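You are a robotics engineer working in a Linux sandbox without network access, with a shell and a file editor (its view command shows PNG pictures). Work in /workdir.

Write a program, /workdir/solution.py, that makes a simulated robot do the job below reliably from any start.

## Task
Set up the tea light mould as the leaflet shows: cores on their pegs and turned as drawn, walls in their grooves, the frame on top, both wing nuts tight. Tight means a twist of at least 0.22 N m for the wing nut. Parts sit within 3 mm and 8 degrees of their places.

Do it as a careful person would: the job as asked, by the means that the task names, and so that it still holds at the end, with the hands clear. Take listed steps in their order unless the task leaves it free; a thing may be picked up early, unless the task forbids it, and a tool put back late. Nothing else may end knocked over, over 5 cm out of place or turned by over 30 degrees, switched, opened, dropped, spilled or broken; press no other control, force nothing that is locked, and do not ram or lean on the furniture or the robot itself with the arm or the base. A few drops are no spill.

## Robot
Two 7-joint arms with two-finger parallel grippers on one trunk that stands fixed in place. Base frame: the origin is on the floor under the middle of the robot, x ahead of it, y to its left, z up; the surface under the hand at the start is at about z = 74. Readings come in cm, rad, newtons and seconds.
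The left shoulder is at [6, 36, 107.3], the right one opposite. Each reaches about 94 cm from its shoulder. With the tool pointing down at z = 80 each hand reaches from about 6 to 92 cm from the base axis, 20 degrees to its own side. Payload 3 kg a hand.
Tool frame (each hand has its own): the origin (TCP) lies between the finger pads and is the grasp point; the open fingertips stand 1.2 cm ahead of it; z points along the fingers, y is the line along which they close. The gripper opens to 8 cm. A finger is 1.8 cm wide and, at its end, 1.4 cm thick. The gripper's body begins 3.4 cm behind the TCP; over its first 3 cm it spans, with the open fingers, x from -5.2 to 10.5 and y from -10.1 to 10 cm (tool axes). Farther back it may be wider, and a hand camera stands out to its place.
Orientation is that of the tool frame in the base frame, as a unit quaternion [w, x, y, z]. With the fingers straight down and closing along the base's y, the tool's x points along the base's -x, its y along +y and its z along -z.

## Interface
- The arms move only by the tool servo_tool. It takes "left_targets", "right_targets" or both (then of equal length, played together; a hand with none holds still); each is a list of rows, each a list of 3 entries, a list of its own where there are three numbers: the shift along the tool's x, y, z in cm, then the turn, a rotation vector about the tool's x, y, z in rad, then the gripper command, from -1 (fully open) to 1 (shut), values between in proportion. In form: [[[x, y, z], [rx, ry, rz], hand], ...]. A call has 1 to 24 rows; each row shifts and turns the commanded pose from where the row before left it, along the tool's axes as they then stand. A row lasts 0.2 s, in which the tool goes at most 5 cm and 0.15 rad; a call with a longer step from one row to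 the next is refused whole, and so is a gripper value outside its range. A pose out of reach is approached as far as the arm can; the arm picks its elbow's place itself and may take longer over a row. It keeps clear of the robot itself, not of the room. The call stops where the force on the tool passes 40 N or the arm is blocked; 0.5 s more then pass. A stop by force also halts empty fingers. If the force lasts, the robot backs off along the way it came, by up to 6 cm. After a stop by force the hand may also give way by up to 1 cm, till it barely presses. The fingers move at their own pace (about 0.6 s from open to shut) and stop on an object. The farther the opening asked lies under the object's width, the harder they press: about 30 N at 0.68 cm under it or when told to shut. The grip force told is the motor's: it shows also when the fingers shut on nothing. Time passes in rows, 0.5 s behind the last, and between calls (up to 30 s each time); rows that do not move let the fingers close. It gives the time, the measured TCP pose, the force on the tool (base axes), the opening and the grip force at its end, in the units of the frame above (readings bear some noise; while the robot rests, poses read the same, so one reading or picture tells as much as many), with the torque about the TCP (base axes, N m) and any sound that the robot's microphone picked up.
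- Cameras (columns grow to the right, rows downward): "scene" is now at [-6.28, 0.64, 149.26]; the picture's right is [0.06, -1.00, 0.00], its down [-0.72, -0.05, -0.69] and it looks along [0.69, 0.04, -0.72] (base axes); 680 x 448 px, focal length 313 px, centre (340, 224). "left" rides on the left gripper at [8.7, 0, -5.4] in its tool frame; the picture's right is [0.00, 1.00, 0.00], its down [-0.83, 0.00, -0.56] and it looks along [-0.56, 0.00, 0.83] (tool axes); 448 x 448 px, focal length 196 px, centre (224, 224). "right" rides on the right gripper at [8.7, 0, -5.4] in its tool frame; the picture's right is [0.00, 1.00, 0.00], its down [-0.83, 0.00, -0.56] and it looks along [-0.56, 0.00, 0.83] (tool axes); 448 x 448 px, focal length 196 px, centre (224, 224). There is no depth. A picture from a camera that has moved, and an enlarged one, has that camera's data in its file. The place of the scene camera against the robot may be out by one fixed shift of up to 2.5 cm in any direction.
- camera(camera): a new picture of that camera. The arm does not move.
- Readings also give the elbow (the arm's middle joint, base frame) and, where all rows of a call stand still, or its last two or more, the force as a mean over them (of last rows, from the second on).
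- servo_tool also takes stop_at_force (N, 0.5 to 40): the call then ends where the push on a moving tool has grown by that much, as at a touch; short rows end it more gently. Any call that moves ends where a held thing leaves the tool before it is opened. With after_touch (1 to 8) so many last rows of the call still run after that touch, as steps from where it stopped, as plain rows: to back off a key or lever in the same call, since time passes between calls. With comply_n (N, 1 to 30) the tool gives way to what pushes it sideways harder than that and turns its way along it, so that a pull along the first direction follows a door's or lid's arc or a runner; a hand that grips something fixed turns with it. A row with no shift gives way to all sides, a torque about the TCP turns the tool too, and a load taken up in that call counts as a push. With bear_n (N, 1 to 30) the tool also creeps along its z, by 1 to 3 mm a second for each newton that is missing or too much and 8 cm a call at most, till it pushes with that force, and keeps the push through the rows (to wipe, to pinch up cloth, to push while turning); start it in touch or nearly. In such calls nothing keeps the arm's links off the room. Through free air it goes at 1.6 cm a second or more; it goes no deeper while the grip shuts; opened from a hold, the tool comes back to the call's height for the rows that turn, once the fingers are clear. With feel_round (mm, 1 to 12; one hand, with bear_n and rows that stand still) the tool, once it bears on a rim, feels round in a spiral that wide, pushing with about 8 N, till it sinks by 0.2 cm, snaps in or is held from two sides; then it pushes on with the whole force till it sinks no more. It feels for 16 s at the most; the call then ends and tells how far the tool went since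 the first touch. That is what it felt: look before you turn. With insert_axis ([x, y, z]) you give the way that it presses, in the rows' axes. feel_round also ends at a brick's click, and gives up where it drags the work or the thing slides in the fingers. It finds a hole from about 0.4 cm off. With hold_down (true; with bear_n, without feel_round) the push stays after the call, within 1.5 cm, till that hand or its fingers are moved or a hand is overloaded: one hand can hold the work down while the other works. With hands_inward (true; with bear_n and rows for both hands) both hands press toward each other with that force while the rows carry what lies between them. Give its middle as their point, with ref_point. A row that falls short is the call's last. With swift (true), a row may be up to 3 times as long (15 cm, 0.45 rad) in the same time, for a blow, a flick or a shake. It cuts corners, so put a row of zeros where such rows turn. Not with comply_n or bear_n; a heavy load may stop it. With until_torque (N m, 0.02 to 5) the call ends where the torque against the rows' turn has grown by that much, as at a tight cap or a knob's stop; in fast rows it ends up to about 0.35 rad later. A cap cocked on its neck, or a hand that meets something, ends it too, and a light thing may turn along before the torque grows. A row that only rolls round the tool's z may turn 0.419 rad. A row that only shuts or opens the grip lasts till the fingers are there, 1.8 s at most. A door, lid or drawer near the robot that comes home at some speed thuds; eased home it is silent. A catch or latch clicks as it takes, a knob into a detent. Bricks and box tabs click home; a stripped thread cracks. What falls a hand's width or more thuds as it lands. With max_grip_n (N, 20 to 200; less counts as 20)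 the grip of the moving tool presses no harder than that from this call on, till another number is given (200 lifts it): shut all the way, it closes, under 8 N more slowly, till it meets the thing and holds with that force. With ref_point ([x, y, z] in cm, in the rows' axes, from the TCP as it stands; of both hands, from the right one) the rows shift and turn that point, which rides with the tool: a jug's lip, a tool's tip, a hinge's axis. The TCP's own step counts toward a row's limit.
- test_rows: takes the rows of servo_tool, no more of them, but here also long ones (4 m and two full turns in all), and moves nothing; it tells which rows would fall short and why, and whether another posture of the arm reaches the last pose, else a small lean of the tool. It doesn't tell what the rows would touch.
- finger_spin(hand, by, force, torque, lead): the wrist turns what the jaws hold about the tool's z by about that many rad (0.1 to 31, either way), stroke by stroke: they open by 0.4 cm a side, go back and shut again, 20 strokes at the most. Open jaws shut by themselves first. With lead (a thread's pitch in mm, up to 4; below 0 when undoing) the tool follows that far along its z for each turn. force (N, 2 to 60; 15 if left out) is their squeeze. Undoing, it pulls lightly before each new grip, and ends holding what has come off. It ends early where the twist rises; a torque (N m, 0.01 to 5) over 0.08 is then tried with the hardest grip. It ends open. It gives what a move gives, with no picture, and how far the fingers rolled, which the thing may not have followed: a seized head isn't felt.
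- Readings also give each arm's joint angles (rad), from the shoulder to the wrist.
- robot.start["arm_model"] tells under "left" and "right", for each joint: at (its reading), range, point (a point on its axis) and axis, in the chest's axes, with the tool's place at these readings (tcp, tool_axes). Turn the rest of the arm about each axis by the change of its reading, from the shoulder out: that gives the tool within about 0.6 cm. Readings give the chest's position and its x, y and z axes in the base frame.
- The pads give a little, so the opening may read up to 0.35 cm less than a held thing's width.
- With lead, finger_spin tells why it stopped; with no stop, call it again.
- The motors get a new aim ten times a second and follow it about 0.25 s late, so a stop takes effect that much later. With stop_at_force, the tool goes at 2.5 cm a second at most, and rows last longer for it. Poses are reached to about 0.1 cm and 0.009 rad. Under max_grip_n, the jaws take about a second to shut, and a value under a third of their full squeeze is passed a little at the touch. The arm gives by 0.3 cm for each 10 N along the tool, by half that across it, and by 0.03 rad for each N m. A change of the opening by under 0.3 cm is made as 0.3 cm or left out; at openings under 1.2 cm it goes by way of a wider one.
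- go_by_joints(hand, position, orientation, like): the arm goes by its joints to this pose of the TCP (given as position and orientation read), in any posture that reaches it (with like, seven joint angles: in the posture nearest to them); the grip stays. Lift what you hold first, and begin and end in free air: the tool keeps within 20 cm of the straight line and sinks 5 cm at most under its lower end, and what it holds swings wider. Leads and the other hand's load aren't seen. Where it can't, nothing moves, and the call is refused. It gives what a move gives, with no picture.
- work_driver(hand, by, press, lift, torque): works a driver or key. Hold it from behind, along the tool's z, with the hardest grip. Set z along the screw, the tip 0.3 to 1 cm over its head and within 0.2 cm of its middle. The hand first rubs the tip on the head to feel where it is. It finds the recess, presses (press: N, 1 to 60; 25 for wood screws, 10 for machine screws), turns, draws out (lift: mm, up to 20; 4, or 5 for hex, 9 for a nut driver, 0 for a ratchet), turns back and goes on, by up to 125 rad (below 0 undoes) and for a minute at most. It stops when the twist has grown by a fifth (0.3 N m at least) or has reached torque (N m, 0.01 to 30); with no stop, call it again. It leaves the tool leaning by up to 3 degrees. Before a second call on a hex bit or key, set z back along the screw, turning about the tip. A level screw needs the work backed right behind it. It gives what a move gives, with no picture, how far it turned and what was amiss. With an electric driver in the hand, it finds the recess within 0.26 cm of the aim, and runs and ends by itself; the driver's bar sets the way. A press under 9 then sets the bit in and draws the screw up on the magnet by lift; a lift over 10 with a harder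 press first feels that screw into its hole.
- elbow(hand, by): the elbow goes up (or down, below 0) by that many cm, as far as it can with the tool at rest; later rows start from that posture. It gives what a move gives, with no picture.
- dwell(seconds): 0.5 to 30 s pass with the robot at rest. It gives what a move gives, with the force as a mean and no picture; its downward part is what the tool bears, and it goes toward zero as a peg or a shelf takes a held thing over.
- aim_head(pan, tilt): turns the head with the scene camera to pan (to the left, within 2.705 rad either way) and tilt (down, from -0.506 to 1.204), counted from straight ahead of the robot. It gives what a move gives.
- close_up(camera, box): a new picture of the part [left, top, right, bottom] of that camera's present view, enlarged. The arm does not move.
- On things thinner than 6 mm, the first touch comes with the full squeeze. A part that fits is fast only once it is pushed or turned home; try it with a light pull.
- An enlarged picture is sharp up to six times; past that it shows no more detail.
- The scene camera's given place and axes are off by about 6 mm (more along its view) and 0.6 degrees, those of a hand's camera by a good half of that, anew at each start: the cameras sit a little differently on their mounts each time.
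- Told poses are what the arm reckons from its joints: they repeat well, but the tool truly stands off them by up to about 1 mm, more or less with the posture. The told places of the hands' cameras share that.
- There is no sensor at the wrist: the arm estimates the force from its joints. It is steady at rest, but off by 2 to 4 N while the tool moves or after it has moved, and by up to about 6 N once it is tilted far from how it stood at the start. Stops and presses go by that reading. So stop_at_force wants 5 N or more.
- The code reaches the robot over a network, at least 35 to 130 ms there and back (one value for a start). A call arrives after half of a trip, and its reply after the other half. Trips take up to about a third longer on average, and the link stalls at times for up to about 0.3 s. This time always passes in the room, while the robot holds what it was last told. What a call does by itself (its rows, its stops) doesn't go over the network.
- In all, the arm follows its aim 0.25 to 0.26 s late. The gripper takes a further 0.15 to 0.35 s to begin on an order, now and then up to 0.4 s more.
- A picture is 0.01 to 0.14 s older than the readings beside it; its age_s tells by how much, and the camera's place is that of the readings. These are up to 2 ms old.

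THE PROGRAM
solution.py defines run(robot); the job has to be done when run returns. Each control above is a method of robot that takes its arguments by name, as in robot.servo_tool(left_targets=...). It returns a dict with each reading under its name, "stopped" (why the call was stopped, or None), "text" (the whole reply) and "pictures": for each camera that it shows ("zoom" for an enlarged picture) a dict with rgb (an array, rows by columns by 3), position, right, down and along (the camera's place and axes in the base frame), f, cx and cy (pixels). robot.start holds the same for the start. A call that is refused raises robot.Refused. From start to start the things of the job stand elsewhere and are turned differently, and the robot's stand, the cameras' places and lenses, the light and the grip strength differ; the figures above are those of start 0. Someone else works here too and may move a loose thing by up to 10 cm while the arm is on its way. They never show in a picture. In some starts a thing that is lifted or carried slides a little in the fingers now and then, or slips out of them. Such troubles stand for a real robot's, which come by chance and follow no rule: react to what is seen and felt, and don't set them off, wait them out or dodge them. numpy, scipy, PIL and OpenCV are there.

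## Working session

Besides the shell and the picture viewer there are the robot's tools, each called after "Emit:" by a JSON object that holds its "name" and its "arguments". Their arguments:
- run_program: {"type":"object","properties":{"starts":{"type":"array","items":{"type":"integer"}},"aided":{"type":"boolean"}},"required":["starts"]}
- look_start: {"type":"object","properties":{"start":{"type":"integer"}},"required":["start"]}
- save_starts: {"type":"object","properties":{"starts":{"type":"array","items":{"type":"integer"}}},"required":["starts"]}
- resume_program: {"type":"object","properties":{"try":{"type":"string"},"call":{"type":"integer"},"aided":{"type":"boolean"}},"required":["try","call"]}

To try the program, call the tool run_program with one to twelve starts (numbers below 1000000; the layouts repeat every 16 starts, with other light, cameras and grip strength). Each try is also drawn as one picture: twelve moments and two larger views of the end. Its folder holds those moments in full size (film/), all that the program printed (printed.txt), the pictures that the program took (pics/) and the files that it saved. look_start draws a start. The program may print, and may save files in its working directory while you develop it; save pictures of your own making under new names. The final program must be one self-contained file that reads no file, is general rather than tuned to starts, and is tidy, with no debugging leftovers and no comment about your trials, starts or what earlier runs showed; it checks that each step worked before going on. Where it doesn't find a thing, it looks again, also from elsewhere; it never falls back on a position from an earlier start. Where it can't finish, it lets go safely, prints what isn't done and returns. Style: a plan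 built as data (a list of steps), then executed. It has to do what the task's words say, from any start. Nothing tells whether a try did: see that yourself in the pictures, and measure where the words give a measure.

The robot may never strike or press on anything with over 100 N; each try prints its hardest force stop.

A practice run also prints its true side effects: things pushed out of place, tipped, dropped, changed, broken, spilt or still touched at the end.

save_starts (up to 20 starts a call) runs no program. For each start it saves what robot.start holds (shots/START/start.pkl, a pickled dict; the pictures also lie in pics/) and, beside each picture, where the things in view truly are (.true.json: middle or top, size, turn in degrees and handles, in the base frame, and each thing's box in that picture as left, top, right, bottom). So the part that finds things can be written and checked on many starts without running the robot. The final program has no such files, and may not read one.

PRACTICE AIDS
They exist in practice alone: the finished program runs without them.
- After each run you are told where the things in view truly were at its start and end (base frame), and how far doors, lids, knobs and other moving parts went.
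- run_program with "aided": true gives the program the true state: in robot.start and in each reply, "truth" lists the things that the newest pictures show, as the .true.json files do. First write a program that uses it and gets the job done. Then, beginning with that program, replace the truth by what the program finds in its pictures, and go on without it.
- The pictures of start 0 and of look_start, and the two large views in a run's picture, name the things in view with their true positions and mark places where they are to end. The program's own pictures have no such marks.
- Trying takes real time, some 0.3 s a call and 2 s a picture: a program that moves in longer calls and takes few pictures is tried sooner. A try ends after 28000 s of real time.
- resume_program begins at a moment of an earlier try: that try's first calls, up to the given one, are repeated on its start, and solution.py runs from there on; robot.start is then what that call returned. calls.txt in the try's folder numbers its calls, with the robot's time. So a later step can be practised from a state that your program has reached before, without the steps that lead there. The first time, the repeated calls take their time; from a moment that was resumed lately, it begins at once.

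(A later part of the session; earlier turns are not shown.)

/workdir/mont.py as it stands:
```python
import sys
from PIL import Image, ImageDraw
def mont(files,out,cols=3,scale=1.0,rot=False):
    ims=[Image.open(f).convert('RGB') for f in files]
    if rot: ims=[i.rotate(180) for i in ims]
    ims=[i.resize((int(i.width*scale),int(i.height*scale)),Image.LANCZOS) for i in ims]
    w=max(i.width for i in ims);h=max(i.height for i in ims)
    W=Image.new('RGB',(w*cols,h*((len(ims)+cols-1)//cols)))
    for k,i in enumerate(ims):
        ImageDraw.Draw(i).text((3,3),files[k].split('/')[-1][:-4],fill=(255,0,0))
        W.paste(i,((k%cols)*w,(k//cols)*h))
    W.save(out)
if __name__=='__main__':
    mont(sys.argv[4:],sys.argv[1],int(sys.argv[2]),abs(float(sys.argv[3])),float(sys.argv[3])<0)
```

```bash
cd /workdir && cat src/g_job.py
```

```text
# ---------------------------------------------------------------- the work

STOCK = [(STAR, 1), (HEART, 1), (HEXAGON, 1), (CROSS, 4), (FRAME, 1), (WALL, 2), (NUT, 2)]
SEEN = 0.45


class Job:
    """The robot's skills for this job, and what it knows of the room."""

    def __init__(self, robot):
        readings = dict(robot.start)
        self.robot, self.world = robot, World()
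        self.arms = [Arm(robot, side, readings) for side in ("left", "right")]
        self.planner = Planner(self.world, self.arms)
        self.fitted, self.surveys, self.doubt = {}, 0, 0.0

    # ------------------------------------------------------------ going about

    def park(self, arm):
        rest = self.planner.parking(arm)
        if apart(arm.aim, rest)[0] > 2:
            self.cross(arm, rest)

    def cross(self, arm, goal):
        self.lift(arm)
        arm.straighten()
        arm.go(*self.planner.route(arm, goal))
        arm.straighten()

    def lift(self, arm):
        above = self.planner.raised(arm, arm.aim)
        if apart(above, arm.aim)[0] > 0.1:
            arm.go(above, step=2.0 if arm.load else 4.5)

    def travel(self, arm, goal):
        self.park(self.planner.other(arm))
        self.cross(arm, goal)

    def let_go(self, arm):
        """Opens the fingers a little and draws them up and away."""
        width, arm.load = max(arm.gap, arm.load.width if arm.load else 0), None
        arm.set_gap(width + RELEASE_SLACK)
        arm.go(shifted(arm.aim, 2.5 * way_out(arm.aim)), step=1.0)
        self.lift(arm)

    # ------------------------------------------------------------ finding things

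    def find_board(self):
        for arm in self.arms:
            arm.go(pose((44, 36 * arm.sign, 110), DOWN))
        pan, down = self.robot.start["head pan, tilt"]
        for more_pan, more_down in ((0, 0), (0.4, 0), (-0.4, 0), (0, 0.3), (0, -0.3)):
            if more_pan or more_down:
                self.robot.aim_head(pan=pan + more_pan, tilt=down + more_down)
            picture = self.robot.camera(camera="scene")["pictures"]["scene"]
            scene = View(picture, colour_cast(picture))
            if self.world.find_board([scene]):
                return scene
        raise Trouble("the work board is not in sight")

    def overview(self):
        """Wide views of the whole board by each arm, from other places each time."""
        ahead, aside, heading = [(-2, 0, 0), (5, 5, 0.5), (-9, -5, -0.5)][self.surveys % 3]
        self.surveys += 1
        views = {}
        for arm in self.arms:
            R, views[arm] = headed(heading * arm.sign, 0.35), []
            arm.opening = FULL_GAP
            for y in (10 + aside, 32 + aside):
                eye = self.world.board.middle * (1, 1, 0) + (ahead, arm.sign * y, 112)
                eye[1] = max(eye[1], self.world.wall_y + 22)
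                tools = pose(eye - R @ CAMERA[:3, 3] - np.outer(np.arange(0, 21, 2), X), R)
                q, reached = arm.solve(tools)
                self.travel(arm, tools[np.argmax(reached & (q[:, 3] > 1.1))])
                views[arm].append(arm.view())
        return views

    def find_base(self, views):
        world, base = self.world, self.world.base
        if base is None or Match(BASE, base.pose, views, world.placed_bodies()).score < SEEN:
            world.base, placed, world.placed = None, world.placed, []
            found = world.scan(BASE, 1, views, margin=0)
            world.base, world.placed = base or (found + [None])[0], placed
            if found:
                world.move_base(best_variant(BASE, found[0].pose, views, (), world.base.pose).pose)
        if world.base is None:
            raise Trouble("the mould's base is not in sight")

    def find_parts(self, views):
        """Lists the loose parts anew; one that is found where it was keeps what is known of it."""
        world = self.world
        before, world.loose = world.loose, []
        for kind, count in STOCK:
            count -= sum(t.kind is kind for t in world.placed)
            old = [t for t in before if t.kind is kind]
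            found = world.scan(kind, count, views, 12 if self.surveys < 3 else 25) if count else []
            found = [next((t for t in old if mismatch(kind, t.pose, new.pose) < 1.3), new) for new in found]
            world.loose += (found + [t for t in old if t not in found])[:count]

    def calibrate(self, arm):
        """Finds how the hand's camera sits on its mount, from the base seen from all sides."""
        base, views = self.world.base, []
        for tool in self.planner.viewpoints(arm, base, 4)[1]:
            self.travel(arm, tool)
            views += [arm.view(apply(base.pose, x * X), 10) for x in (-6.5, 6.5)]
        others = self.world.bodies([base])
        at, mount = fit(BASE.plain, base.pose, views, ON_BOARD, (1.2, 0.8, 0.5), others, mount=arm.mount)
        at = best_variant(BASE, at, views, others, base.pose).pose
        at, mount = fit(BASE.solid, at, views, ON_BOARD, (0.35, 0.25, 0.17, 0.12, 0.08, 0.08), others,
                        self.world.laid(BASE, at), mount)
        if Match(BASE, at, views, others).score < SEEN:
            raise Lost(base)
        base.pose, arm.mount = at, mount

    def take_stock(self):
        world = self.world
        scene = self.find_board()
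        views = self.overview()
        wide = sum(views.values(), [])
        world.find_board(wide)
        world.find_side_wall(views[self.arms[1]])
        self.find_base(wide)
        world.find_leaflet(wide + [scene])
        self.find_parts(wide)
        for arm in self.arms[::-1]:
            self.calibrate(arm)
            for view in views[arm]:
                view.pose = view.told @ arm.mount
        world.find_board(wide)
        world.find_leaflet(wide + [scene])
        world.loose = []
        self.find_parts(wide)

    def survey(self):
        views = sum(self.overview().values(), [])
        loose, self.world.loose = self.world.loose, []
        self.find_base(views)
        self.world.loose = loose
        self.find_parts(views)

    def views_of(self, thing, count, radius, arms=None):
        choices = [(arm, *self.planner.viewpoints(arm, thing, count)) for arm in arms or self.arms]
        arm, _, tools = min(choices, key=lambda c: c[1] + 1.5 * (c[0].aim[2, 3] > 105))
        if not tools:
            raise Trouble(f"no camera gets near the {thing.kind.name}")
        arm.opening, views = FULL_GAP, []
        for tool in tools:
            self.travel(arm, tool)
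            views.append(arm.view(thing.middle, radius))
        return views

    def examine(self, thing):
        """Finds a loose thing's exact pose from two sides."""
        world, kind = self.world, thing.kind
        for _ in range(2):
            match = world.locate(thing, self.views_of(thing, 2, kind.solid.radius + 2.5))
            if match.score < 0.7 * SEEN:
                break
            moved = np.linalg.norm(apply(match.pose, kind.pivot) - thing.middle)
            thing.socket_seen &= len(kind.variants) <= 2 or mismatch(kind, match.pose, thing.pose, kind.fits) < 0.8
            thing.pose = match.pose
            if match.score > SEEN and moved < 2:
                return
        world.loose.remove(thing)
        raise Lost(thing)

    def inspect(self):
        """Looks the mould over; a part that is not in its place counts as loose again."""
        world, base = self.world, self.world.base
        views = self.views_of(base, 2, 15)
        match = tracked(BASE, base.pose, views, world.bodies([base]), ON_BOARD, enough=0.5, tries=6)
        if match.score < 0.7 * SEEN:
            raise Lost(base)
        world.move_base(match.pose)
        for step, thing in list(self.fitted.items()):
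            match = refined(thing.kind, thing.pose, views, world.bodies([thing]), spread(0.1, 0.1, 0.02, 0.02), 0.25)
            off = difference(match.pose @ pose(step.kind.pivot), base.pose @ step.place @ pose(step.kind.pivot))
            note("  inspect", step.words[:14], "e%.2f" % match.edges, off[:3], "%.2f" % mismatch(step.kind, match.pose, base.pose @ step.place, step.kind.fits))
            thing.pose = match.pose

    # ------------------------------------------------------------ handling

    def pick(self, thing, move):
        arm, kind = move.arm, thing.kind
        arm.opening = min(move.width + PICK_SLACK, FULL_GAP)
        tool = thing.pose @ move.grasp
        self.travel(arm, shifted(tool, 4 * way_out(tool)))
        view = arm.view(thing.middle, kind.solid.radius + 1.5)
        match = tracked(kind, thing.pose, [view], self.world.bodies([thing]), spread(0.1, 0.01, 0.003, 0.03), tries=0)
        if match.score < 0.7 * SEEN or mismatch(kind, match.pose, thing.pose) > 0.5:
            raise Lost(thing)
        thing.pose = match.pose
        tool = thing.pose @ move.grasp
        low = min(self.world.headroom(apply(T, FINGER.corners)).min() for T in finger_poses(tool, arm.opening))
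        tool = shifted(tool, -low * Z * (low < 0.15))
        arm.go(shifted(tool, 3.5 * way_out(tool)), stop_at_force=12)
        if arm.follow([tool], step=0.5, stop_at_force=7) and apart(arm.tool, tool)[0] > 0.3:
            raise Trouble(f"the fingers met something above the {kind.name}")
        arm.shut()
        if not -0.45 < arm.gap - move.width < 0.3:
            self.let_go(arm)
            raise Lost(thing, "was not between the fingers as meant")
        arm.load = Load(thing, move.grasp, arm.gap)
        arm.go(shifted(arm.aim, 1.5 * way_out(arm.aim)), step=0.75)
        self.lift(arm)

    def gauge(self, arm, views):
        """Measures how the held thing sits in the fingers."""
        thing, R = arm.load.thing, np.kron(np.eye(2), arm.tool[:3, :3])
        weights = R @ np.diag(1 / np.array([0.15, 0.04, 0.15, 0.01, 0.05, 0.01]) ** 2) @ R.T
        match = tracked(thing.kind, thing.pose, views, (), weights, enough=0.55)
        if match.edges < 0.3:
            raise Trouble(f"the {thing.kind.name} sits askew in the fingers")
        thing.pose, arm.load.grasp = match.pose, inverse(match.pose) @ arm.tool

    def load_view(self, arm):
        thing = arm.load.thing
        return arm.view(thing.middle, min(thing.kind.solid.radius + 1, 11))

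    def read_socket(self, arm):
        """Shows a core's underside to the other hand's camera, to see how its square socket is turned."""
        planner, viewer, load = self.planner, self.planner.other(arm), arm.load
        for show, look in planner.showings(arm):
            self.travel(arm, show)
            viewer.opening = FULL_GAP
            self.cross(viewer, look)
            views, core = [viewer.view(load.thing.middle, 3.2)], load.thing
            at = tracked(core.kind, core.pose, views, arm.bodies, spread(0.3, 0.3, 0.05, 0.05)).pose
            match = best_variant(core.kind, at, views, arm.bodies, at)
            self.park(viewer)
            if match.marks > 0.5:
                load.grasp, core.socket_seen = inverse(match.pose) @ at @ load.grasp, True
                core.pose = arm.tool @ inverse(load.grasp)
                return
        raise Trouble(f"the socket of the {load.thing.kind.name} cannot be made out")

    def set_down(self, arm, at):
        thing = arm.load.thing
        self.travel(arm, at @ arm.load.grasp)
        self.gauge(arm, [self.load_view(arm)])
        tool = at @ arm.load.grasp
        arm.go(shifted(tool, 0.8 * Z), step=1.5, stop_at_force=10)
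        arm.follow([shifted(tool, -0.15 * Z)], step=0.15, stop_at_force=5)
        self.let_go(arm)
        thing.pose = self.world.laid(thing.kind, at)

    def sight(self, arm, step):
        """Measures the held part and its seat in the same pictures."""
        world, base, thing = self.world, self.world.base, arm.load.thing
        views = [self.load_view(arm), arm.view(world.seat(step)[:3, 3], 13)]
        self.gauge(arm, views[:1])
        match = tracked(BASE, base.pose, views, world.bodies([base]), ON_BOARD, enough=0.5, tries=6)
        if match.score < 0.7 * SEEN:
            raise Lost(base)
        world.move_base(match.pose)
        for wall in [t for t in world.placed if t.kind is WALL and thing.kind is CROSS]:
            wall.pose = refined(WALL, wall.pose, views, world.bodies([wall]), spread(0.05, 0.01, 0.01, 0.005), 0.17).pose

    def insert(self, arm, step, at):
        """Lowers the held part into its seat; where it catches, it feels or tries for the way in."""
        world, kind, mouth = self.world, step.kind, step.entry
        short = (at - world.seat(step))[2] @ np.r_[kind.pivot, 1]
        turned = inverse(world.seat(step)) @ shifted(at, -short * Z)
        bottom = short if short > 0.1 else -0.3

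        def tool(height, x=0.0, y=0.0, lean=0.0):
            return world.seat(step) @ pose((x, y, height), turn(lean * X)) @ turned @ arm.load.grasp

        def left():
            return (arm.tool - tool(short))[2, 3]

        self.travel(arm, tool(mouth + 1.6))
        self.sight(arm, step)
        arm.go(tool(mouth + 1.6), step=1.5, stop_at_force=12)
        for x, y in step.trials:
            arm.go(tool(mouth + 0.8), step=0.5, stop_at_force=8)
            self.sight(arm, step)
            way = [tool(mouth + height, x, y + aside, lean) for height, aside, lean in step.way_in]
            arm.go(way[0], step=0.5)
            if not arm.follow(way[1:], step=0.1, stop_at_force=6):
                arm.follow([tool(bottom, x, y)], step=0.25, stop_at_force=8)
            note("insert", x, y, "left %.2f" % left(), arm.readings[arm.side + "_force"])
            if left() > 0.22 and step.feel_round:
                reply = arm.press(10, feel_round=step.feel_round)
                note("feel", (arm.tool - tool(short))[:3, 3], arm.readings[arm.side + "_force"], reply["time"])
            if left() < 0.22:
                return
            arm.go(shifted(arm.aim, max(0.2, mouth + 0.8 - short - left()) * Z), step=0.5)
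        raise Trouble(f"the {kind.name} does not go into its place")

    def shift(self, thing, step, aside=False):
        """Takes a loose part and puts it into its seat or, failing that, down at a better place."""
        planner = self.planner
        move = planner.next_move(thing, step, planner.offers(thing, self.doubt), aside)
        if move.arm is None:
            raise Trouble(f"the {thing.kind.name} cannot be taken as it lies")
        arm = move.arm
        self.pick(thing, move)
        self.gauge(arm, [self.load_view(arm)])
        if not thing.socket_seen and not aside:
            self.read_socket(arm)
        move = planner.next_move(thing, step, arm.holding(), aside)
        if move.arm is None:
            raise Trouble(f"there is no place for the {thing.kind.name}")
        if move.home:
            self.insert(arm, step, move.to)
            self.world.loose.remove(thing)
            self.world.placed.append(thing)
            self.fitted[step] = thing
            self.let_go(arm)
            thing.pose = shifted(move.to, (self.world.seat(step) - move.to)[:3] @ np.r_[thing.kind.pivot, 1])
        else:
            self.set_down(arm, move.to)

    # ------------------------------------------------------------ keeping order

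    def step_for(self, thing):
        return next(s for s in PLAN if isinstance(s, Fit) and s.kind is thing.kind and s not in self.fitted)

    def hemmed_in(self, thing):
        """Whether the parts that go in before it would leave the hand no room at a loose part."""
        world, planner = self.world, self.planner
        earlier = PLAN[:PLAN.index(self.step_for(thing))]
        come = [Thing(s.kind, world.seat(s)) for s in earlier if s not in self.fitted]
        if not come or BASE.plain.distance(apply(inverse(world.base.pose), thing.skin)).min() > 9:
            return False
        later = least_cost(planner.offers(thing, gone=world.loose, come=come))
        return later > 10 and later > least_cost(planner.offers(thing)) + 5

    def in_the_way(self, thing):
        """The loose neighbour that keeps the hand from a part, if there is one."""
        planner = self.planner
        near = sorted(self.world.loose, key=lambda t: np.linalg.norm(t.skin - thing.middle, axis=1).min())
        near = [t for t in near if t is not thing]
        if least_cost(planner.offers(thing)) == np.inf:
            for count in range(1, min(4, len(near) + 1)):
                if least_cost(planner.offers(thing, gone=near[:count])) < np.inf:
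                    return near[count - 1]
        return None

    def advance(self, step):
        """Makes the next move towards having a step's part in its place."""
        world = self.world
        things = [t for t in world.loose if t.kind is step.kind]
        if not things:
            self.survey()
            return
        thing = min(things, key=lambda t: min(least_cost(self.planner.offers(t)), 30) + self.doubt * CHANCE.random()
                    + 8 * t.kind.upset(t.pose[:3, :3]) + 0.05 * np.linalg.norm(t.middle - world.base.middle))
        aside = next((t for t in world.loose if t is not thing and self.hemmed_in(t)), None)
        if aside is None:
            self.examine(thing)
            aside = self.in_the_way(thing)
        if aside is None:
            self.shift(thing, step)
        else:
            self.examine(aside)
            self.shift(aside, self.step_for(aside), aside=True)

    def free_hands(self):
        """Puts down what a hand holds, and lifts both hands clear."""
        for arm in self.arms:
            if arm.load:
                thing = arm.load.thing
                move = self.planner.next_move(thing, self.step_for(thing), arm.holding(), aside=True)
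                if move.arm is None:
                    raise Trouble(f"there is no place for the {thing.kind.name}")
                self.set_down(arm, move.to)
            elif arm.opening < arm.gap - 0.3:
                self.let_go(arm)
            self.lift(arm)

    def recover(self, trouble):
        if isinstance(trouble, Lost) and trouble.thing in self.world.loose:
            trouble.thing.pose = self.world.laid(trouble.thing.kind, trouble.thing.pose)
            trouble.thing.socket_seen = len(trouble.thing.kind.variants) <= 2
        self.free_hands()
        if isinstance(trouble, Lost):
            self.survey()
```

```bash
cd /workdir && cat src/y_plan.py dev.py dev_run.py dev_nut.py mkcp.py off.py build.py sub.py
```

```text
# ---------------------------------------------------------------- the plan


class Fit:
    """A part goes down into its place on the base; entry is how deep it is guided on that way.

    way_in holds (height over the entry, shift along y, lean about x), and trials the offsets at which
    that way is tried. shortfalls are the heights over its seat from which the part may slide home.
    """

    most_tilt, most_offset, feel_round = 0.85, np.inf, 4
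    way_in = [(0.4, 0, 0), (-0.4, 0, 0)]
    trials = [(0, 0), *circle(0.15, 5)]

    def __init__(self, words, kind, place, entry, heading=0.0, shortfalls=(0,)):
        self.words, self.kind, self.entry, self.shortfalls = words, kind, entry, shortfalls
        self.place = pose(place, turn(heading * Z))
        self.turns = kind.fits


class Slide(Fit):
    """A cross wall enters its grooves one corner after the other, since the long walls tip easily."""

    feel_round = None
    way_in = [(0.8, 0.16, 0.13), (0, 0.16, 0.13), (0, -0.16, 0.13), (-0.45, -0.16, 0), (-0.5, 0, 0)]
    trials = [(0, 0), (0.1, 0), (-0.1, 0), (0, 0.2), (0, -0.2), (0.2, 0), (-0.2, 0)]

    def __init__(self, words, x):
        super().__init__(words, CROSS, (x, 0, BASE_TOP), entry=4.0, shortfalls=(1.2, 1.6, 2.0))


class Screw(Fit):
    """A nut goes onto its stud, held on its axis at any heading."""

    most_tilt, most_offset = 0.12, 0.25

    def __init__(self, words, x):
        super().__init__(words, NUT, (x, 0, 7.3), entry=0.7)
        self.turns = pose(R=turn(np.outer(np.arange(12) * np.pi / 6, Z)))


PLAN = [
    Fit("star core on its peg", STAR, (-6, 0, BASE_TOP), entry=1.0, shortfalls=(0, 0.15, 0.3)),
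    Fit("heart core on its peg", HEART, (0, 0, BASE_TOP), entry=1.0, shortfalls=(0, 0.15, 0.3)),
    Fit("hexagon core on its peg", HEXAGON, (6, 0, BASE_TOP), entry=1.0, shortfalls=(0, 0.15, 0.3)),
    Fit("back wall in its groove", WALL, (0, 3.1, 1.1), entry=0.5, heading=np.pi),
    Fit("front wall in its groove", WALL, (0, -3.1, 1.1), entry=0.5),
    Slide("second cross wall in its grooves", -3),
    Slide("third cross wall in its grooves", 3),
    Slide("first cross wall in its grooves", -9),
    Slide("fourth cross wall in its grooves", 9),
    Fit("frame on top", FRAME, (0, 0, 5.6), entry=2.4, shortfalls=(0, 0.5, 1.0)),
    Screw("first wing nut on its stud", -STUD_X),
    Screw("second wing nut on its stud", STUD_X),
]
import time as _time, pickle as _pickle, traceback as _tb
from PIL import Image as _Image
np.set_printoptions(precision=2, suppress=True, linewidth=200)
_T0 = _time.time(); _N = [0]; _JOB = []
_LOG = open('log.txt', 'w')
def note(*a): print('%4.0f' % (_time.time() - _T0), *a, flush=True, file=_LOG)
def _overlay(name, kind, at, views, others):
    ims = []
    for v in views[:4]:
        im = v.rgb.astype(np.uint8).copy()
        e = Edges(v, kind.solid, at, 0.1, others); uv = v.project(e.p)[0]
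        for (a, b), s in zip(uv, e.support): cv2.circle(im, (int(a * 16), int(b * 16)), 14, (0, 255, 0) if s > .5 else (255, 0, 0), -1, cv2.LINE_AA, 4)
        ims.append(cv2.resize(im, (448, 448)))
    _N[0] += 1; f = 'o%03d_%s_%s.jpg' % (_N[0], name, kind.name.split()[0]); _Image.fromarray(np.hstack(ims)).save(f, quality=88); return f
def _slim(views):
    import copy
    out = []
    for v in views:
        v = copy.copy(v); v.blurs = {}; v.rgb = v.rgb.astype(np.uint8); v.shade = v.shade.astype(np.uint8); v.bodies = [('FINGER' if s is FINGER else 'PALM_FRONT', T) for s, T in v.bodies]; out.append(v.__dict__)
    return out
def _wstate(W):
    d = lambda t: t and (t.kind.name, t.pose, t.socket_seen)
    return dict(board=d(W.board), leaflet=d(W.leaflet), base=d(W.base), wall_y=W.wall_y, loose=[d(t) for t in W.loose], placed=[d(t) for t in W.placed])
def _keep(f, **k):
    _pickle.dump(dict(k, world=_wstate(_JOB[0].world)), open(f[:-4] + '.pkl', 'wb'))
_tracked = tracked
def tracked(kind, at, views, others, weights, **k):
    m = _tracked(kind, at, views, others, weights, **k)
    f = _overlay('tr', kind, m.pose, views, others); d = difference(m.pose @ pose(kind.pivot), at @ pose(kind.pivot))
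    _keep(f, kind=kind.name, at=at, views=_slim(views), weights=weights)
    note('   ', f[:-4], 'e%.2f c%.2f' % (m.edges, m.colour), d[:3], np.degrees(d[3:]).round(1)); return m
_locate = World.locate
def _loc(self, thing, views, **k):
    m = _locate(self, thing, views, **k); kind = thing.kind
    f = _overlay('loc', kind, m.pose, views, self.bodies([thing])); p = apply(m.pose, kind.pivot)
    _keep(f, kind=kind.name, at=thing.pose, views=_slim(views))
    note('   ', f[:-4], 'e%.2f c%.2f' % (m.edges, m.colour), p, 'moved', p - thing.middle, 'up', m.pose[2, :3], 'off level %.2f' % mismatch(kind, m.pose, self.laid(kind, m.pose))); return m
World.locate = _loc
_nm = Planner.next_move
def _next(self, thing, step, offers, *a, **k):
    m = _nm(self, thing, step, offers, *a, **k)
    if m.arm: note('  move', thing.kind.name, m.arm.side, 'cost %.1f w%.2f tilt %.0f>%.0f' % (m.cost, m.width, np.degrees(tilt(thing.pose @ m.grasp)), np.degrees(tilt(m.to @ m.grasp))), 'home' if m.home else m.to[:3, 3], 'grasp', m.grasp[:3, 3])
    return m
Planner.next_move = _next
def _wrap(cls, name, after):
    f = getattr(cls, name)
    def g(self, *a, **k):
        r = f(self, *a, **k); after(self, r, *a); return r
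    setattr(cls, name, g)
_wrap(Job, '__init__', lambda j, r, *a: _JOB.append(j))
_wrap(Job, 'calibrate', lambda j, r, arm: note('mount', arm.side, difference(arm.mount, np.eye(4)) * [1, 1, 1, 57, 57, 57], 'base', j.world.base.pose[:3, 3], 'yaw %.2f' % np.degrees(np.arctan2(*j.world.base.pose[1::-1, 0]))))
_TRUTH = {}
def _fp(j, r, views):
    _N[0] += 1; _keep('o%03d_survey.jpg' % _N[0], kind='wing nut', at=None, views=_slim(views), truth=_TRUTH.get('all'))
_wrap(Job, 'find_parts', _fp)
_wrap(Job, 'find_parts', lambda j, r, *a: note('parts', ' '.join('%s(%.1f,%.1f)' % (t.kind.name[:4], *t.middle[:2]) for t in j.world.loose)))
_wrap(Arm, 'shut', lambda a, r: note('  gap %.2f' % a.gap, a.readings[a.side + '_grasp_force'], a.readings[a.side + '_force']))
_call = Arm.call
def _c(self, name, **k):
    q0 = self.joints; r = _call(self, name, **k)
    if name == 'go_by_joints' and (np.abs(q0 - self.joints).max() > 0.6 or np.abs(self.joints - k['like']).max() > 0.1): note('  gbj', self.side, q0, self.joints, np.array(k['like']))
    if r.get('truth'):
        _TRUTH['last'] = r['truth']
        if name == 'camera': _TRUTH['all'] = (_TRUTH.get('all', []) + [r['truth']])[-4:]
    if r.get('stopped') and 'as much as was asked' not in r['stopped']: note('  STOP', name, r['stopped'][:90], *([self.tool[:3, 3], self.joints, r[self.side + '_elbow'], r[self.side + '_force']] if 'sank' not in r['stopped'] else []))
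    for line in r.get('text', '').splitlines():
        if any(w in line.lower() for w in ('sound', 'heard', 'thud', 'click', 'crack')): note('  SOUND', line[:120])
    return r
Arm.call = _c
_KINDS = {k.name: k for k in (BASE, WALL, CROSS, FRAME, NUT, STAR, HEART, HEXAGON, BOARD, LEAFLET)}
_CALLS = [0]
class _Counting:
    def __init__(s, r): s.__dict__['r'] = r; s.__dict__['start'] = r.start
    def __getattr__(s, n):
        f = getattr(s.r, n)
        if not callable(f) or isinstance(f, type): return f
        def g(**k):
            _CALLS[0] += 1; return f(**k)
        return g
def _load_world(W, d):
    def t(x):
        th = Thing(_KINDS[x[0]], pose(x[1][:3, 3], Rotation.from_matrix(x[1][:3, :3]).as_matrix())); th.socket_seen = x[2]; return th
    W.board, W.leaflet, W.base, W.wall_y = t(d['board']), t(d['leaflet']), t(d['base']), d['wall_y']
    W.loose, W.placed = [t(x) for x in d['loose']], [t(x) for x in d['placed']]
def _checkpoint(job):
    W = job.world
    d = dict(world=_wstate(W), start={k: v for k, v in job.robot.start.items() if k != 'truth'}, readings={k: v for k, v in job.arms[0].readings.items() if k not in ('pictures', 'truth')}, calls=_CALLS[0], surveys=job.surveys,
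             fitted={PLAN.index(s): W.placed.index(t) for s, t in job.fitted.items()},
             arms=[(a.mount, a.aim, a.opening, a.load and (W.loose.index(a.load.thing) if a.load.thing in W.loose else -1, a.load.grasp, a.load.width)) for a in job.arms])
    _pickle.dump(d, open('cp%d.pkl' % _CALLS[0], 'wb')); return _CALLS[0]
def _restore(robot, d):
    robot.__dict__['start'] = d['start']; job = Job(robot); job.arms[0].readings.update(d['readings']); _load_world(job.world, d['world']); _CALLS[0] = d['calls']; job.surveys = d['surveys']
    job.fitted = {PLAN[i]: job.world.placed[j] for i, j in d['fitted'].items()}
    for a, (m, aim, o, l) in zip(job.arms, d['arms']):
        a.mount, a.aim, a.opening = m, aim, o; a.load = l and Load(job.world.loose[l[0]], l[1], l[2])
    return job

def truth(*names): return [(t['name'][:5], t['centre'], t['yaw'], t['tilt'], t['foot_top_z'][0]) for t in _TRUTH.get('last', []) if any(n in t['name'] for n in names)]
def run(robot):
    job = _restore(_Counting(robot), _pickle.loads(CP)) if 'CP' in globals() else Job(_Counting(robot))
    try:
        if job.world.base is None: job.take_stock()
        for step in PLAN[:STEPS]:
            if step in job.fitted: continue
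            note('STEP', step.words, 'cp', _checkpoint(job))
            for _ in range(6):
                try:
                    job.advance(step)
                except Trouble as t:
                    note('TROUBLE', t); job.recover(t)
                if step in job.fitted: break
            else: break
            job.inspect()
        note('END cp', _checkpoint(job))
    except Exception:
        note(_tb.format_exc()[-700:])
STEPS = 11
def run(robot):
    job = _restore(_Counting(robot), _pickle.loads(CP)); W = job.world
    try:
        W.base.pose[2, 3] = 74.8
        for s, t in job.fitted.items(): t.pose = W.base.pose @ s.place
        job.inspect()
        def let_go(arm):
            if not (arm.load and arm.load.thing in W.placed): return Job.let_go(job, arm)
            nut = arm.load.thing
            job.gauge(arm, [job.load_view(arm)]); note('held', truth('wing', 'frame'), nut.pose[:3, 3], nut.pose[2, :3], 'tool', arm.tool[:3, 3], 'stud', (W.base.pose @ pose((-STUD_X, 0, 8)))[:3, 3])
            arm.load = None
            for k in range(10):
                r = arm.call('finger_spin', hand=arm.side, by=6.28, lead=1.0, torque=0.3)
                v = arm.view(nut.middle, 5); _overlay('spin', NUT, nut.pose, [v], ()); arm.view()
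                note('spin', arm.tool[:3, 3], r['stopped'], {k: v for k, v in r.items() if not k.startswith(('left', 'right', 'chest', 'head')) and k not in ('text', 'pictures', 'truth', 'stopped')}, r[arm.side + '_force'], [t for t in truth('wing', 'frame', 'base') if t[1][2] > 77])
                if r['stopped'] or 'twist' in r['text'] and 'no stop' not in r['text'] and r.get('fingers rolled', 9) < 6: break
            note(r['text'][-150:].replace('\n', ' | '))
            arm.aim, arm.opening = arm.tool, arm.gap; job.lift(arm)
        job.let_go = let_go
        for step in PLAN[10:12]:
            for _ in range(4):
                note('STEP', step.words, _checkpoint(job))
                try: job.advance(step)
                except Trouble as t:
                    note('TROUBLE', t); job.recover(t)
                if step in job.fitted: break
        note('END cp', _checkpoint(job))
    except Exception:
        note(_tb.format_exc()[-700:])
import sys,glob
f='/workdir/runs/%s/cp%s.pkl'%(sys.argv[1],sys.argv[2])
import pickle,zlib,base64
d=pickle.load(open(f,'rb'))
for k,p in d['start']['pictures'].items(): p['rgb']=p['rgb'][::2,::2]
open('/workdir/dev_cp.py','w').write('import zlib as _z, base64 as _b\nCP=_z.decompress(_b.b85decode(%r))\n'%base64.b85encode(zlib.compress(pickle.dumps(d))))
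import build, pickle, numpy as np, glob, json, sys, time, os
src=open('/workdir/_sol.py').read()
exec(src)
_d=open('/workdir/dev.py').read()
exec(_d[_d.index('_KINDS ='):])
from PIL import Image
np.set_printoptions(precision=2,suppress=True,linewidth=200)
def note(*a): print(*a)
class _R: pass
def job_at(f):
    d=pickle.load(open(f,'rb')); return _restore(_R(),d)
def unslim(vs):
    out=[]
    for d in vs:
        v=View.__new__(View); v.__dict__.update(d); v.rgb=v.rgb.astype(np.float32); v.bodies=[(globals()[s],T) for s,T in v.bodies]; v.drawn={}; out.append(v)
    return out
def shot(f):
    d=pickle.load(open(f,'rb')); W=World(); _load_world(W,d['world']); return _KINDS[d['kind']],d['at'],unslim(d['views']),W
def overlay(kind,at,views,others=()):
    ims=[]
    for v in views:
        im=v.rgb.astype(np.uint8).copy(); e=Edges(v,kind.solid,at,0.1,others); uv=v.project(e.p)[0]
        for (a,b),s in zip(uv,e.support): cv2.circle(im,(int(a*16),int(b*16)),14,(0,255,0) if s>.5 else (255,0,0),-1,cv2.LINE_AA,4)
        ims.append(cv2.resize(im,(448,448)))
    return np.hstack(ims)
import glob,sys
parts=[open(f).read().strip('\n') for f in sorted(glob.glob('/workdir/src/[a-y]_*.py'))]
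src='\n\n\n'.join(parts)+'\n'
if __name__=='__main__':
    extra=''.join('\n\n'+open(a).read() for a in sys.argv[1:])
    open('/workdir/solution.py','w').write(src+extra)
    compile(src+extra,'solution.py','exec'); print(len(src.splitlines()),'lines')
else:
    open('/workdir/_sol.py','w').write(src)
def sub(f,a,b,n=1):
    f='/workdir/src/'+f if '/' not in f else f
    s=open(f).read(); assert s.count(a)>=1,(f,a); assert n==0 or s.count(a)==1,('many',f,a); open(f,'w').write(s.replace(a,b))
```

```bash
cd /workdir && ls runs | tail -8 && cat runs/026_start4/log.txt | cut -c1-420 | head -60; ls runs/026_start4 | head -80
```

```text
021_start1
021_start4
022_start5
023_start1
023_start4
024_start4
025_start4
026_start4
   6     o001_tr_mould e0.81 c0.86 [ 0.04 -0.02 -0.  ] [ 0.1  0.  -0.1]
   6   inspect star core on i e0.83 [-0.03  0.02  0.01] 0.06
   6   inspect heart core on  e0.79 [ 0.02 -0.01 -0.01] 0.03
   6   inspect hexagon core o e0.79 [-0.   -0.01 -0.01] 0.02
   6   inspect back wall in i e0.81 [0.01 0.06 0.  ] 0.09
   6   inspect front wall in  e0.72 [-0.01  0.03 -0.  ] 0.05
   6   inspect second cross w e0.87 [-0.    0.04 -0.05] 0.07
   6   inspect third cross wa e0.86 [-0.    0.04 -0.05] 0.08
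   6   inspect first cross wa e0.00 [-0.  0.  0.] 0.00
   6   inspect fourth cross w e0.00 [ 0. -0.  0.] 0.00
   6   inspect frame on top e0.91 [-0.06 -0.05 -0.04] 0.09
   6 STEP first wing nut on its stud 446
  13     o002_loc_wing e0.84 c0.44 [68.13 39.14 75.72] moved [ 0.07  0.35 -0.11] up [-0.  0.  1.] off level 0.12
  14   move wing nut left cost 0.3 w3.72 tilt 0>0 home grasp [0. 0. 2.]
  17     o003_tr_wing e0.86 c0.45 [-0.06  0.02 -0.  ] [ 0.   0.  -0.1]
  20   gap 3.69 31.3 [0.4, 1.7, 0.4]
  23     o004_tr_wing e0.89 c0.62 [ 0.07 -0.04  0.02] [ 1.5 -0.5 -0.2]
  23   move wing nut left cost 0.2 w3.69 tilt 0>1 home grasp [-0.07  0.05  1.98]
  36     o005_tr_wing e0.87 c0.63 [ 0.07 -0.04 -0.04] [ 0.2  0.3 -0. ]
  36     o006_tr_mould e0.86 c0.96 [-0.1 -0.1  0. ] [ 0.  -0.   0.1]
  39     o007_tr_wing e0.88 c0.65 [ 0.02 -0.01 -0.02] [ 0.1 -0.1  0.2]
  40     o008_tr_mould e0.84 c0.96 [ 0.03 -0.01  0.  ] [0.  0.  0.1]
  47 insert 0 0 left -0.26 [0.0, 1.4, 3.1]
  48     o009_tr_wing e0.89 c0.68 [-0.01 -0.    0.06] [-0.9  1.7  0. ]
  48 held [('clamp', [60.2, 8.5, 80.9], -88.0, 0, 80.4), ('wing ', [59.8, 20.5, 83.0], 122.0, 0, 82.0), ('wing ', [63.3, -14.5, 75.5], 4.0, 90, 74.8)] [59.78 20.45 81.91] [0.   0.04 1.  ] tool [59.72 20.44 83.88] stud [59.75 20.41 82.8 ]
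  88 spin [59.62 20.38 83.72] None {'time': 898.1, 'fingers rolled': 6.283, 'strokes': 3} [0.2, -0.2, -0.2] [('mould', [60.2, 8.6, 78.8], -87.0, 0, 74.8), ('clamp', [60.1, 8.5, 80.9], -87.0, 0, 80.4), ('wing ', [59.6, 20.4, 82.9], 123.0, 0, 81.9)]
 132 spin [59.53 20.41 83.71] None {'time': 929.4, 'fingers rolled': 6.283, 'strokes': 4} [0.1, 1.6, 0.6] [('mould', [60.2, 8.6, 78.8], -87.0, 0, 74.8), ('clamp', [60.1, 8.5, 80.9], -87.0, 0, 80.4), ('wing ', [59.6, 20.4, 82.8], 124.0, 0, 81.8)]
 183 spin [59.52 20.43 83.52] None {'time': 961.1, 'fingers rolled': 6.283, 'strokes': 4} [1.2, -0.6, -1.3] [('mould', [60.2, 8.6, 78.8], -87.0, 0, 74.8), ('clamp', [60.1, 8.5, 80.9], -87.0, 0, 80.4), ('wing ', [59.6, 20.5, 82.7], 124.0, 0, 81.7)]
 235 spin [59.51 20.42 83.4 ] None {'time': 992.7, 'fingers rolled': 6.283, 'strokes': 4} [1.2, 0.5, -0.9] [('mould', [60.1, 8.6, 78.8], -87.0, 0, 74.8), ('clamp', [60.1, 8.5, 80.9], -87.0, 0, 80.4), ('wing ', [59.6, 20.5, 82.6], 125.0, 0, 81.6)]
 285 spin [59.49 20.44 83.38] None {'time': 1024.6, 'fingers rolled': 6.283, 'strokes': 4} [-0.3, 0.5, 0.1] [('mould', [60.1, 8.6, 78.8], -87.0, 0, 74.8), ('clamp', [60.1, 8.5, 80.9], -87.0, 0, 80.4), ('wing ', [59.6, 20.5, 82.5], 125.0, 0, 81.5)]
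 333 spin [59.46 20.46 83.21] None {'time': 1057.0, 'fingers rolled': 6.283, 'strokes': 4} [0.6, 0.4, 0.3] [('mould', [60.1, 8.6, 78.8], -87.0, 0, 74.8), ('clamp', [60.1, 8.5, 80.9], -87.0, 0, 80.4), ('wing ', [59.6, 20.5, 82.4], 127.0, 0, 81.4)]
 401   STOP finger_spin the grip shut on nothing [59.5  20.51 82.82] [-0.25  0.48  0.51  2.19 -0.43  0.53 -1.65] [27.49, 37.39, 131.91] [-0.2, 0.2, 0.7]
 403 spin [59.5  20.51 82.82] the grip shut on nothing {'time': 1102.2, 'fingers rolled': 4.451, 'strokes': 5} [-0.2, 0.2, 0.7] [('mould', [60.1, 8.6, 78.8], -87.0, 0, 74.8), ('clamp', [60.1, 8.6, 81.7], -87.0, 4, 80.2), ('wing ', [59.6, 20.5, 82.4], -98.0, 0, 81.3)]
 403  [[1.0, 0.0, 0.0], [0.0, 1.0, 0.0], [0.0, 0.0, 1.0]] | head pan, tilt: [0.002, 0.859] | fingers rolled: 4.451 | strokes: 5 | stopped: the grip shut on nothing
 406 STEP second wing nut on its stud 494
 419     o017_loc_wing e0.63 c0.63 [ 63.45 -14.5   75.55] moved [0.13 0.09 0.03] up [-0.  1. -0.] off level 0.01
 421   move wing nut right cost 14.1 w3.68 tilt 29>46 [ 64.21 -18.12  75.  ] grasp [-0.    0.84  1.77]
 425     o018_tr_wing e0.82 c0.46 [ 0.03 -0.21 -0.01] [-0.   0.  -0.1]
 429   gap 3.65 31.9 [0.1, 0.3, 1.8]
 432     o019_tr_wing e0.64 c0.79 [0.06 0.06 0.15] [-6.8 -0.7  0. ]
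 432   move wing nut right cost 7.3 w3.65 tilt 29>46 [ 64.21 -18.24  74.91] grasp [-0.06  0.59  1.9 ]
 437     o020_tr_wing e0.64 c0.70 [ 0.05  0.04 -0.15] [-0.9  0.1 -0.4]
 444 STEP second wing nut on its stud 517
 451     o021_loc_wing e0.79 c0.51 [ 64.2  -18.14  75.81] moved [-0.02  0.25 -0.02] up [ 0. -0.  1.] off level 0.02
 452   move wing nut right cost 0.1 w3.72 tilt 0>0 home grasp [0.  0.  1.7]
 454     o022_tr_wing e0.83 c0.45 [ 0.03 -0.01 -0.  ] [ 0.  -0.  -0.1]
 458   gap 3.69 31.7 [1.1, 1.2, 1.8]
 461     o023_tr_wing e0.89 c0.48 [ 0.12  0.11 -0.07] [-1.9  0.4  0. ]
 461   move wing nut right cost 0.2 w3.69 tilt 0>2 home grasp [-0.1  -0.15  1.77]
 466     o024_tr_wing e0.90 c0.55 [-0.    0.07  0.01] [-0.1  0.4  0.1]
 466     o025_tr_mould e0.51 c0.67 [-0.2   0.05 -0.  ] [ 0.  -0.   0.8]
 469     o026_tr_wing e0.90 c0.55 [ 0.01 -0.   -0.01] [ 0.  -0.1  0.2]
 469     o027_tr_mould e0.54 c0.62 [-0.06  0.04  0.  ] [ 0.   0.  -0.4]
 479 insert 0 0 left 0.44 [-0.5, -1.4, 5.2]
 522 feel [ 0.12 -0.48  0.1 ] [1.8, 3.4, 5.8] 1197.7
 522     o028_tr_wing e0.89 c0.51 [-0.11 -0.05  0.12] [-1.8  1.4  0.5]
 522 held [('clamp', [59.9, 9.6, 81.3], -89.0, 3, 80.2), ('wing ', [59.7, 21.5, 82.4], -99.0, 0, 81.3), ('wing ', [60.2, -3.9, 83.5], -53.0, 1, 82.4)] [60.44 -3.91 82.32] [ 0.01 -0.03  1.  ] tool [60.38 -3.91 83.96] stud [59.4  20.51 82.81]
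 574   STOP finger_spin the grip shut on nothing [59.65 -3.94 83.54] [ 0.4   0.56  0.14  1.95 -0.13  0.61 -0.55] [27.31, -25.72, 129.8] [0.5, -1.1, 1.1]
 576 spin [59.65 -3.94 83.54] the grip shut on nothing {'time': 1228.5, 'fingers rolled': 2.513, 'strokes': 3} [0.5, -1.1, 1.1] [('mould', [60.6, 10.1, 78.8], -86.0, 0, 74.8), ('clamp', [60.5, 10.2, 81.6], -86.0, 4, 80.2), ('wing ', [59.7, 22.0, 82.4], -95.0, 0, 81.3)]
 576  [[1.0, 0.0, 0.0], [0.0, 1.0, 0.0], [0.0, 0.0, 1.0]] | head pan, tilt: [0.002, 0.859] | fingers rolled: 2.513 | strokes: 3 | stopped: the grip shut on nothing
calls.txt
cp446.pkl
cp494.pkl
cp517.pkl
cp546.pkl
film
film.png
log.txt
o001_tr_mould.jpg
o001_tr_mould.pkl
o002_loc_wing.jpg
o002_loc_wing.pkl
o003_tr_wing.jpg
o003_tr_wing.pkl
o004_tr_wing.jpg
o004_tr_wing.pkl
o005_tr_wing.jpg
o005_tr_wing.pkl
o006_tr_mould.jpg
o006_tr_mould.pkl
o007_tr_wing.jpg
o007_tr_wing.pkl
o008_tr_mould.jpg
o008_tr_mould.pkl
o009_tr_wing.jpg
o009_tr_wing.pkl
o010_spin_wing.jpg
o011_spin_wing.jpg
o012_spin_wing.jpg
o013_spin_wing.jpg
o014_spin_wing.jpg
o015_spin_wing.jpg
o016_spin_wing.jpg
o017_loc_wing.jpg
o017_loc_wing.pkl
o018_tr_wing.jpg
o018_tr_wing.pkl
o019_tr_wing.jpg
o019_tr_wing.pkl
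o020_tr_wing.jpg
o020_tr_wing.pkl
o021_loc_wing.jpg
o021_loc_wing.pkl
o022_tr_wing.jpg
o022_tr_wing.pkl
o023_tr_wing.jpg
o023_tr_wing.pkl
o024_tr_wing.jpg
o024_tr_wing.pkl
o025_tr_mould.jpg
o025_tr_mould.pkl
o026_tr_wing.jpg
o026_tr_wing.pkl
o027_tr_mould.jpg
o027_tr_mould.pkl
o028_tr_wing.jpg
o028_tr_wing.pkl
o029_spin_wing.jpg
pics
printed.txt
solution.py
```

```bash
cd /workdir/runs/026_start4 && cat printed.txt | tail -30 | cut -c1-600; ls pics | tail -60 | tr '\n' ' '; grep -n "finger_spin" calls.txt | cut -c1-200; cd /workdir; python3 mont.py /tmp/m.png 4 0.8 runs/026_start4/o01[0-6]_spin_wing.jpg runs/026_start4/o029_spin_wing.jpg
```

```text
525_zoom.json 525_zoom.png 526_left.json 526_left.png 528_zoom.json 528_zoom.png 529_left.json 529_left.png 532_zoom.json 532_zoom.png 533_left.json 533_left.png 535_zoom.json 535_zoom.png 536_left.json 536_left.png 539_zoom.json 539_zoom.png 540_left.json 540_left.png 542_zoom.json 542_zoom.png 543_left.json 543_left.png 546_zoom.json 546_zoom.png 547_left.json 547_left.png 553_zoom.json 553_zoom.png 556_zoom.json 556_zoom.png 558_zoom.json 558_zoom.png 564_zoom.json 564_zoom.png 566_zoom.json 566_zoom.png 573_zoom.json 573_zoom.png 575_zoom.json 575_zoom.png 578_zoom.json 578_zoom.png 584_zoom.json 584_zoom.png 587_zoom.json 587_zoom.png 588_zoom.json 588_zoom.png 591_zoom.json 591_zoom.png 592_zoom.json 592_zoom.png 597_zoom.json 597_zoom.png 600_zoom.json 600_zoom.png 601_right.json 601_right.png 473:473 898.1 s finger_spin
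476:476 929.4 s finger_spin
479:479 961.1 s finger_spin
482:482 992.7 s finger_spin
485:485 1024.6 s finger_spin
488:488 1057.0 s finger_spin
491:491 1102.2 s finger_spin
543:543 1228.5 s finger_spin
```

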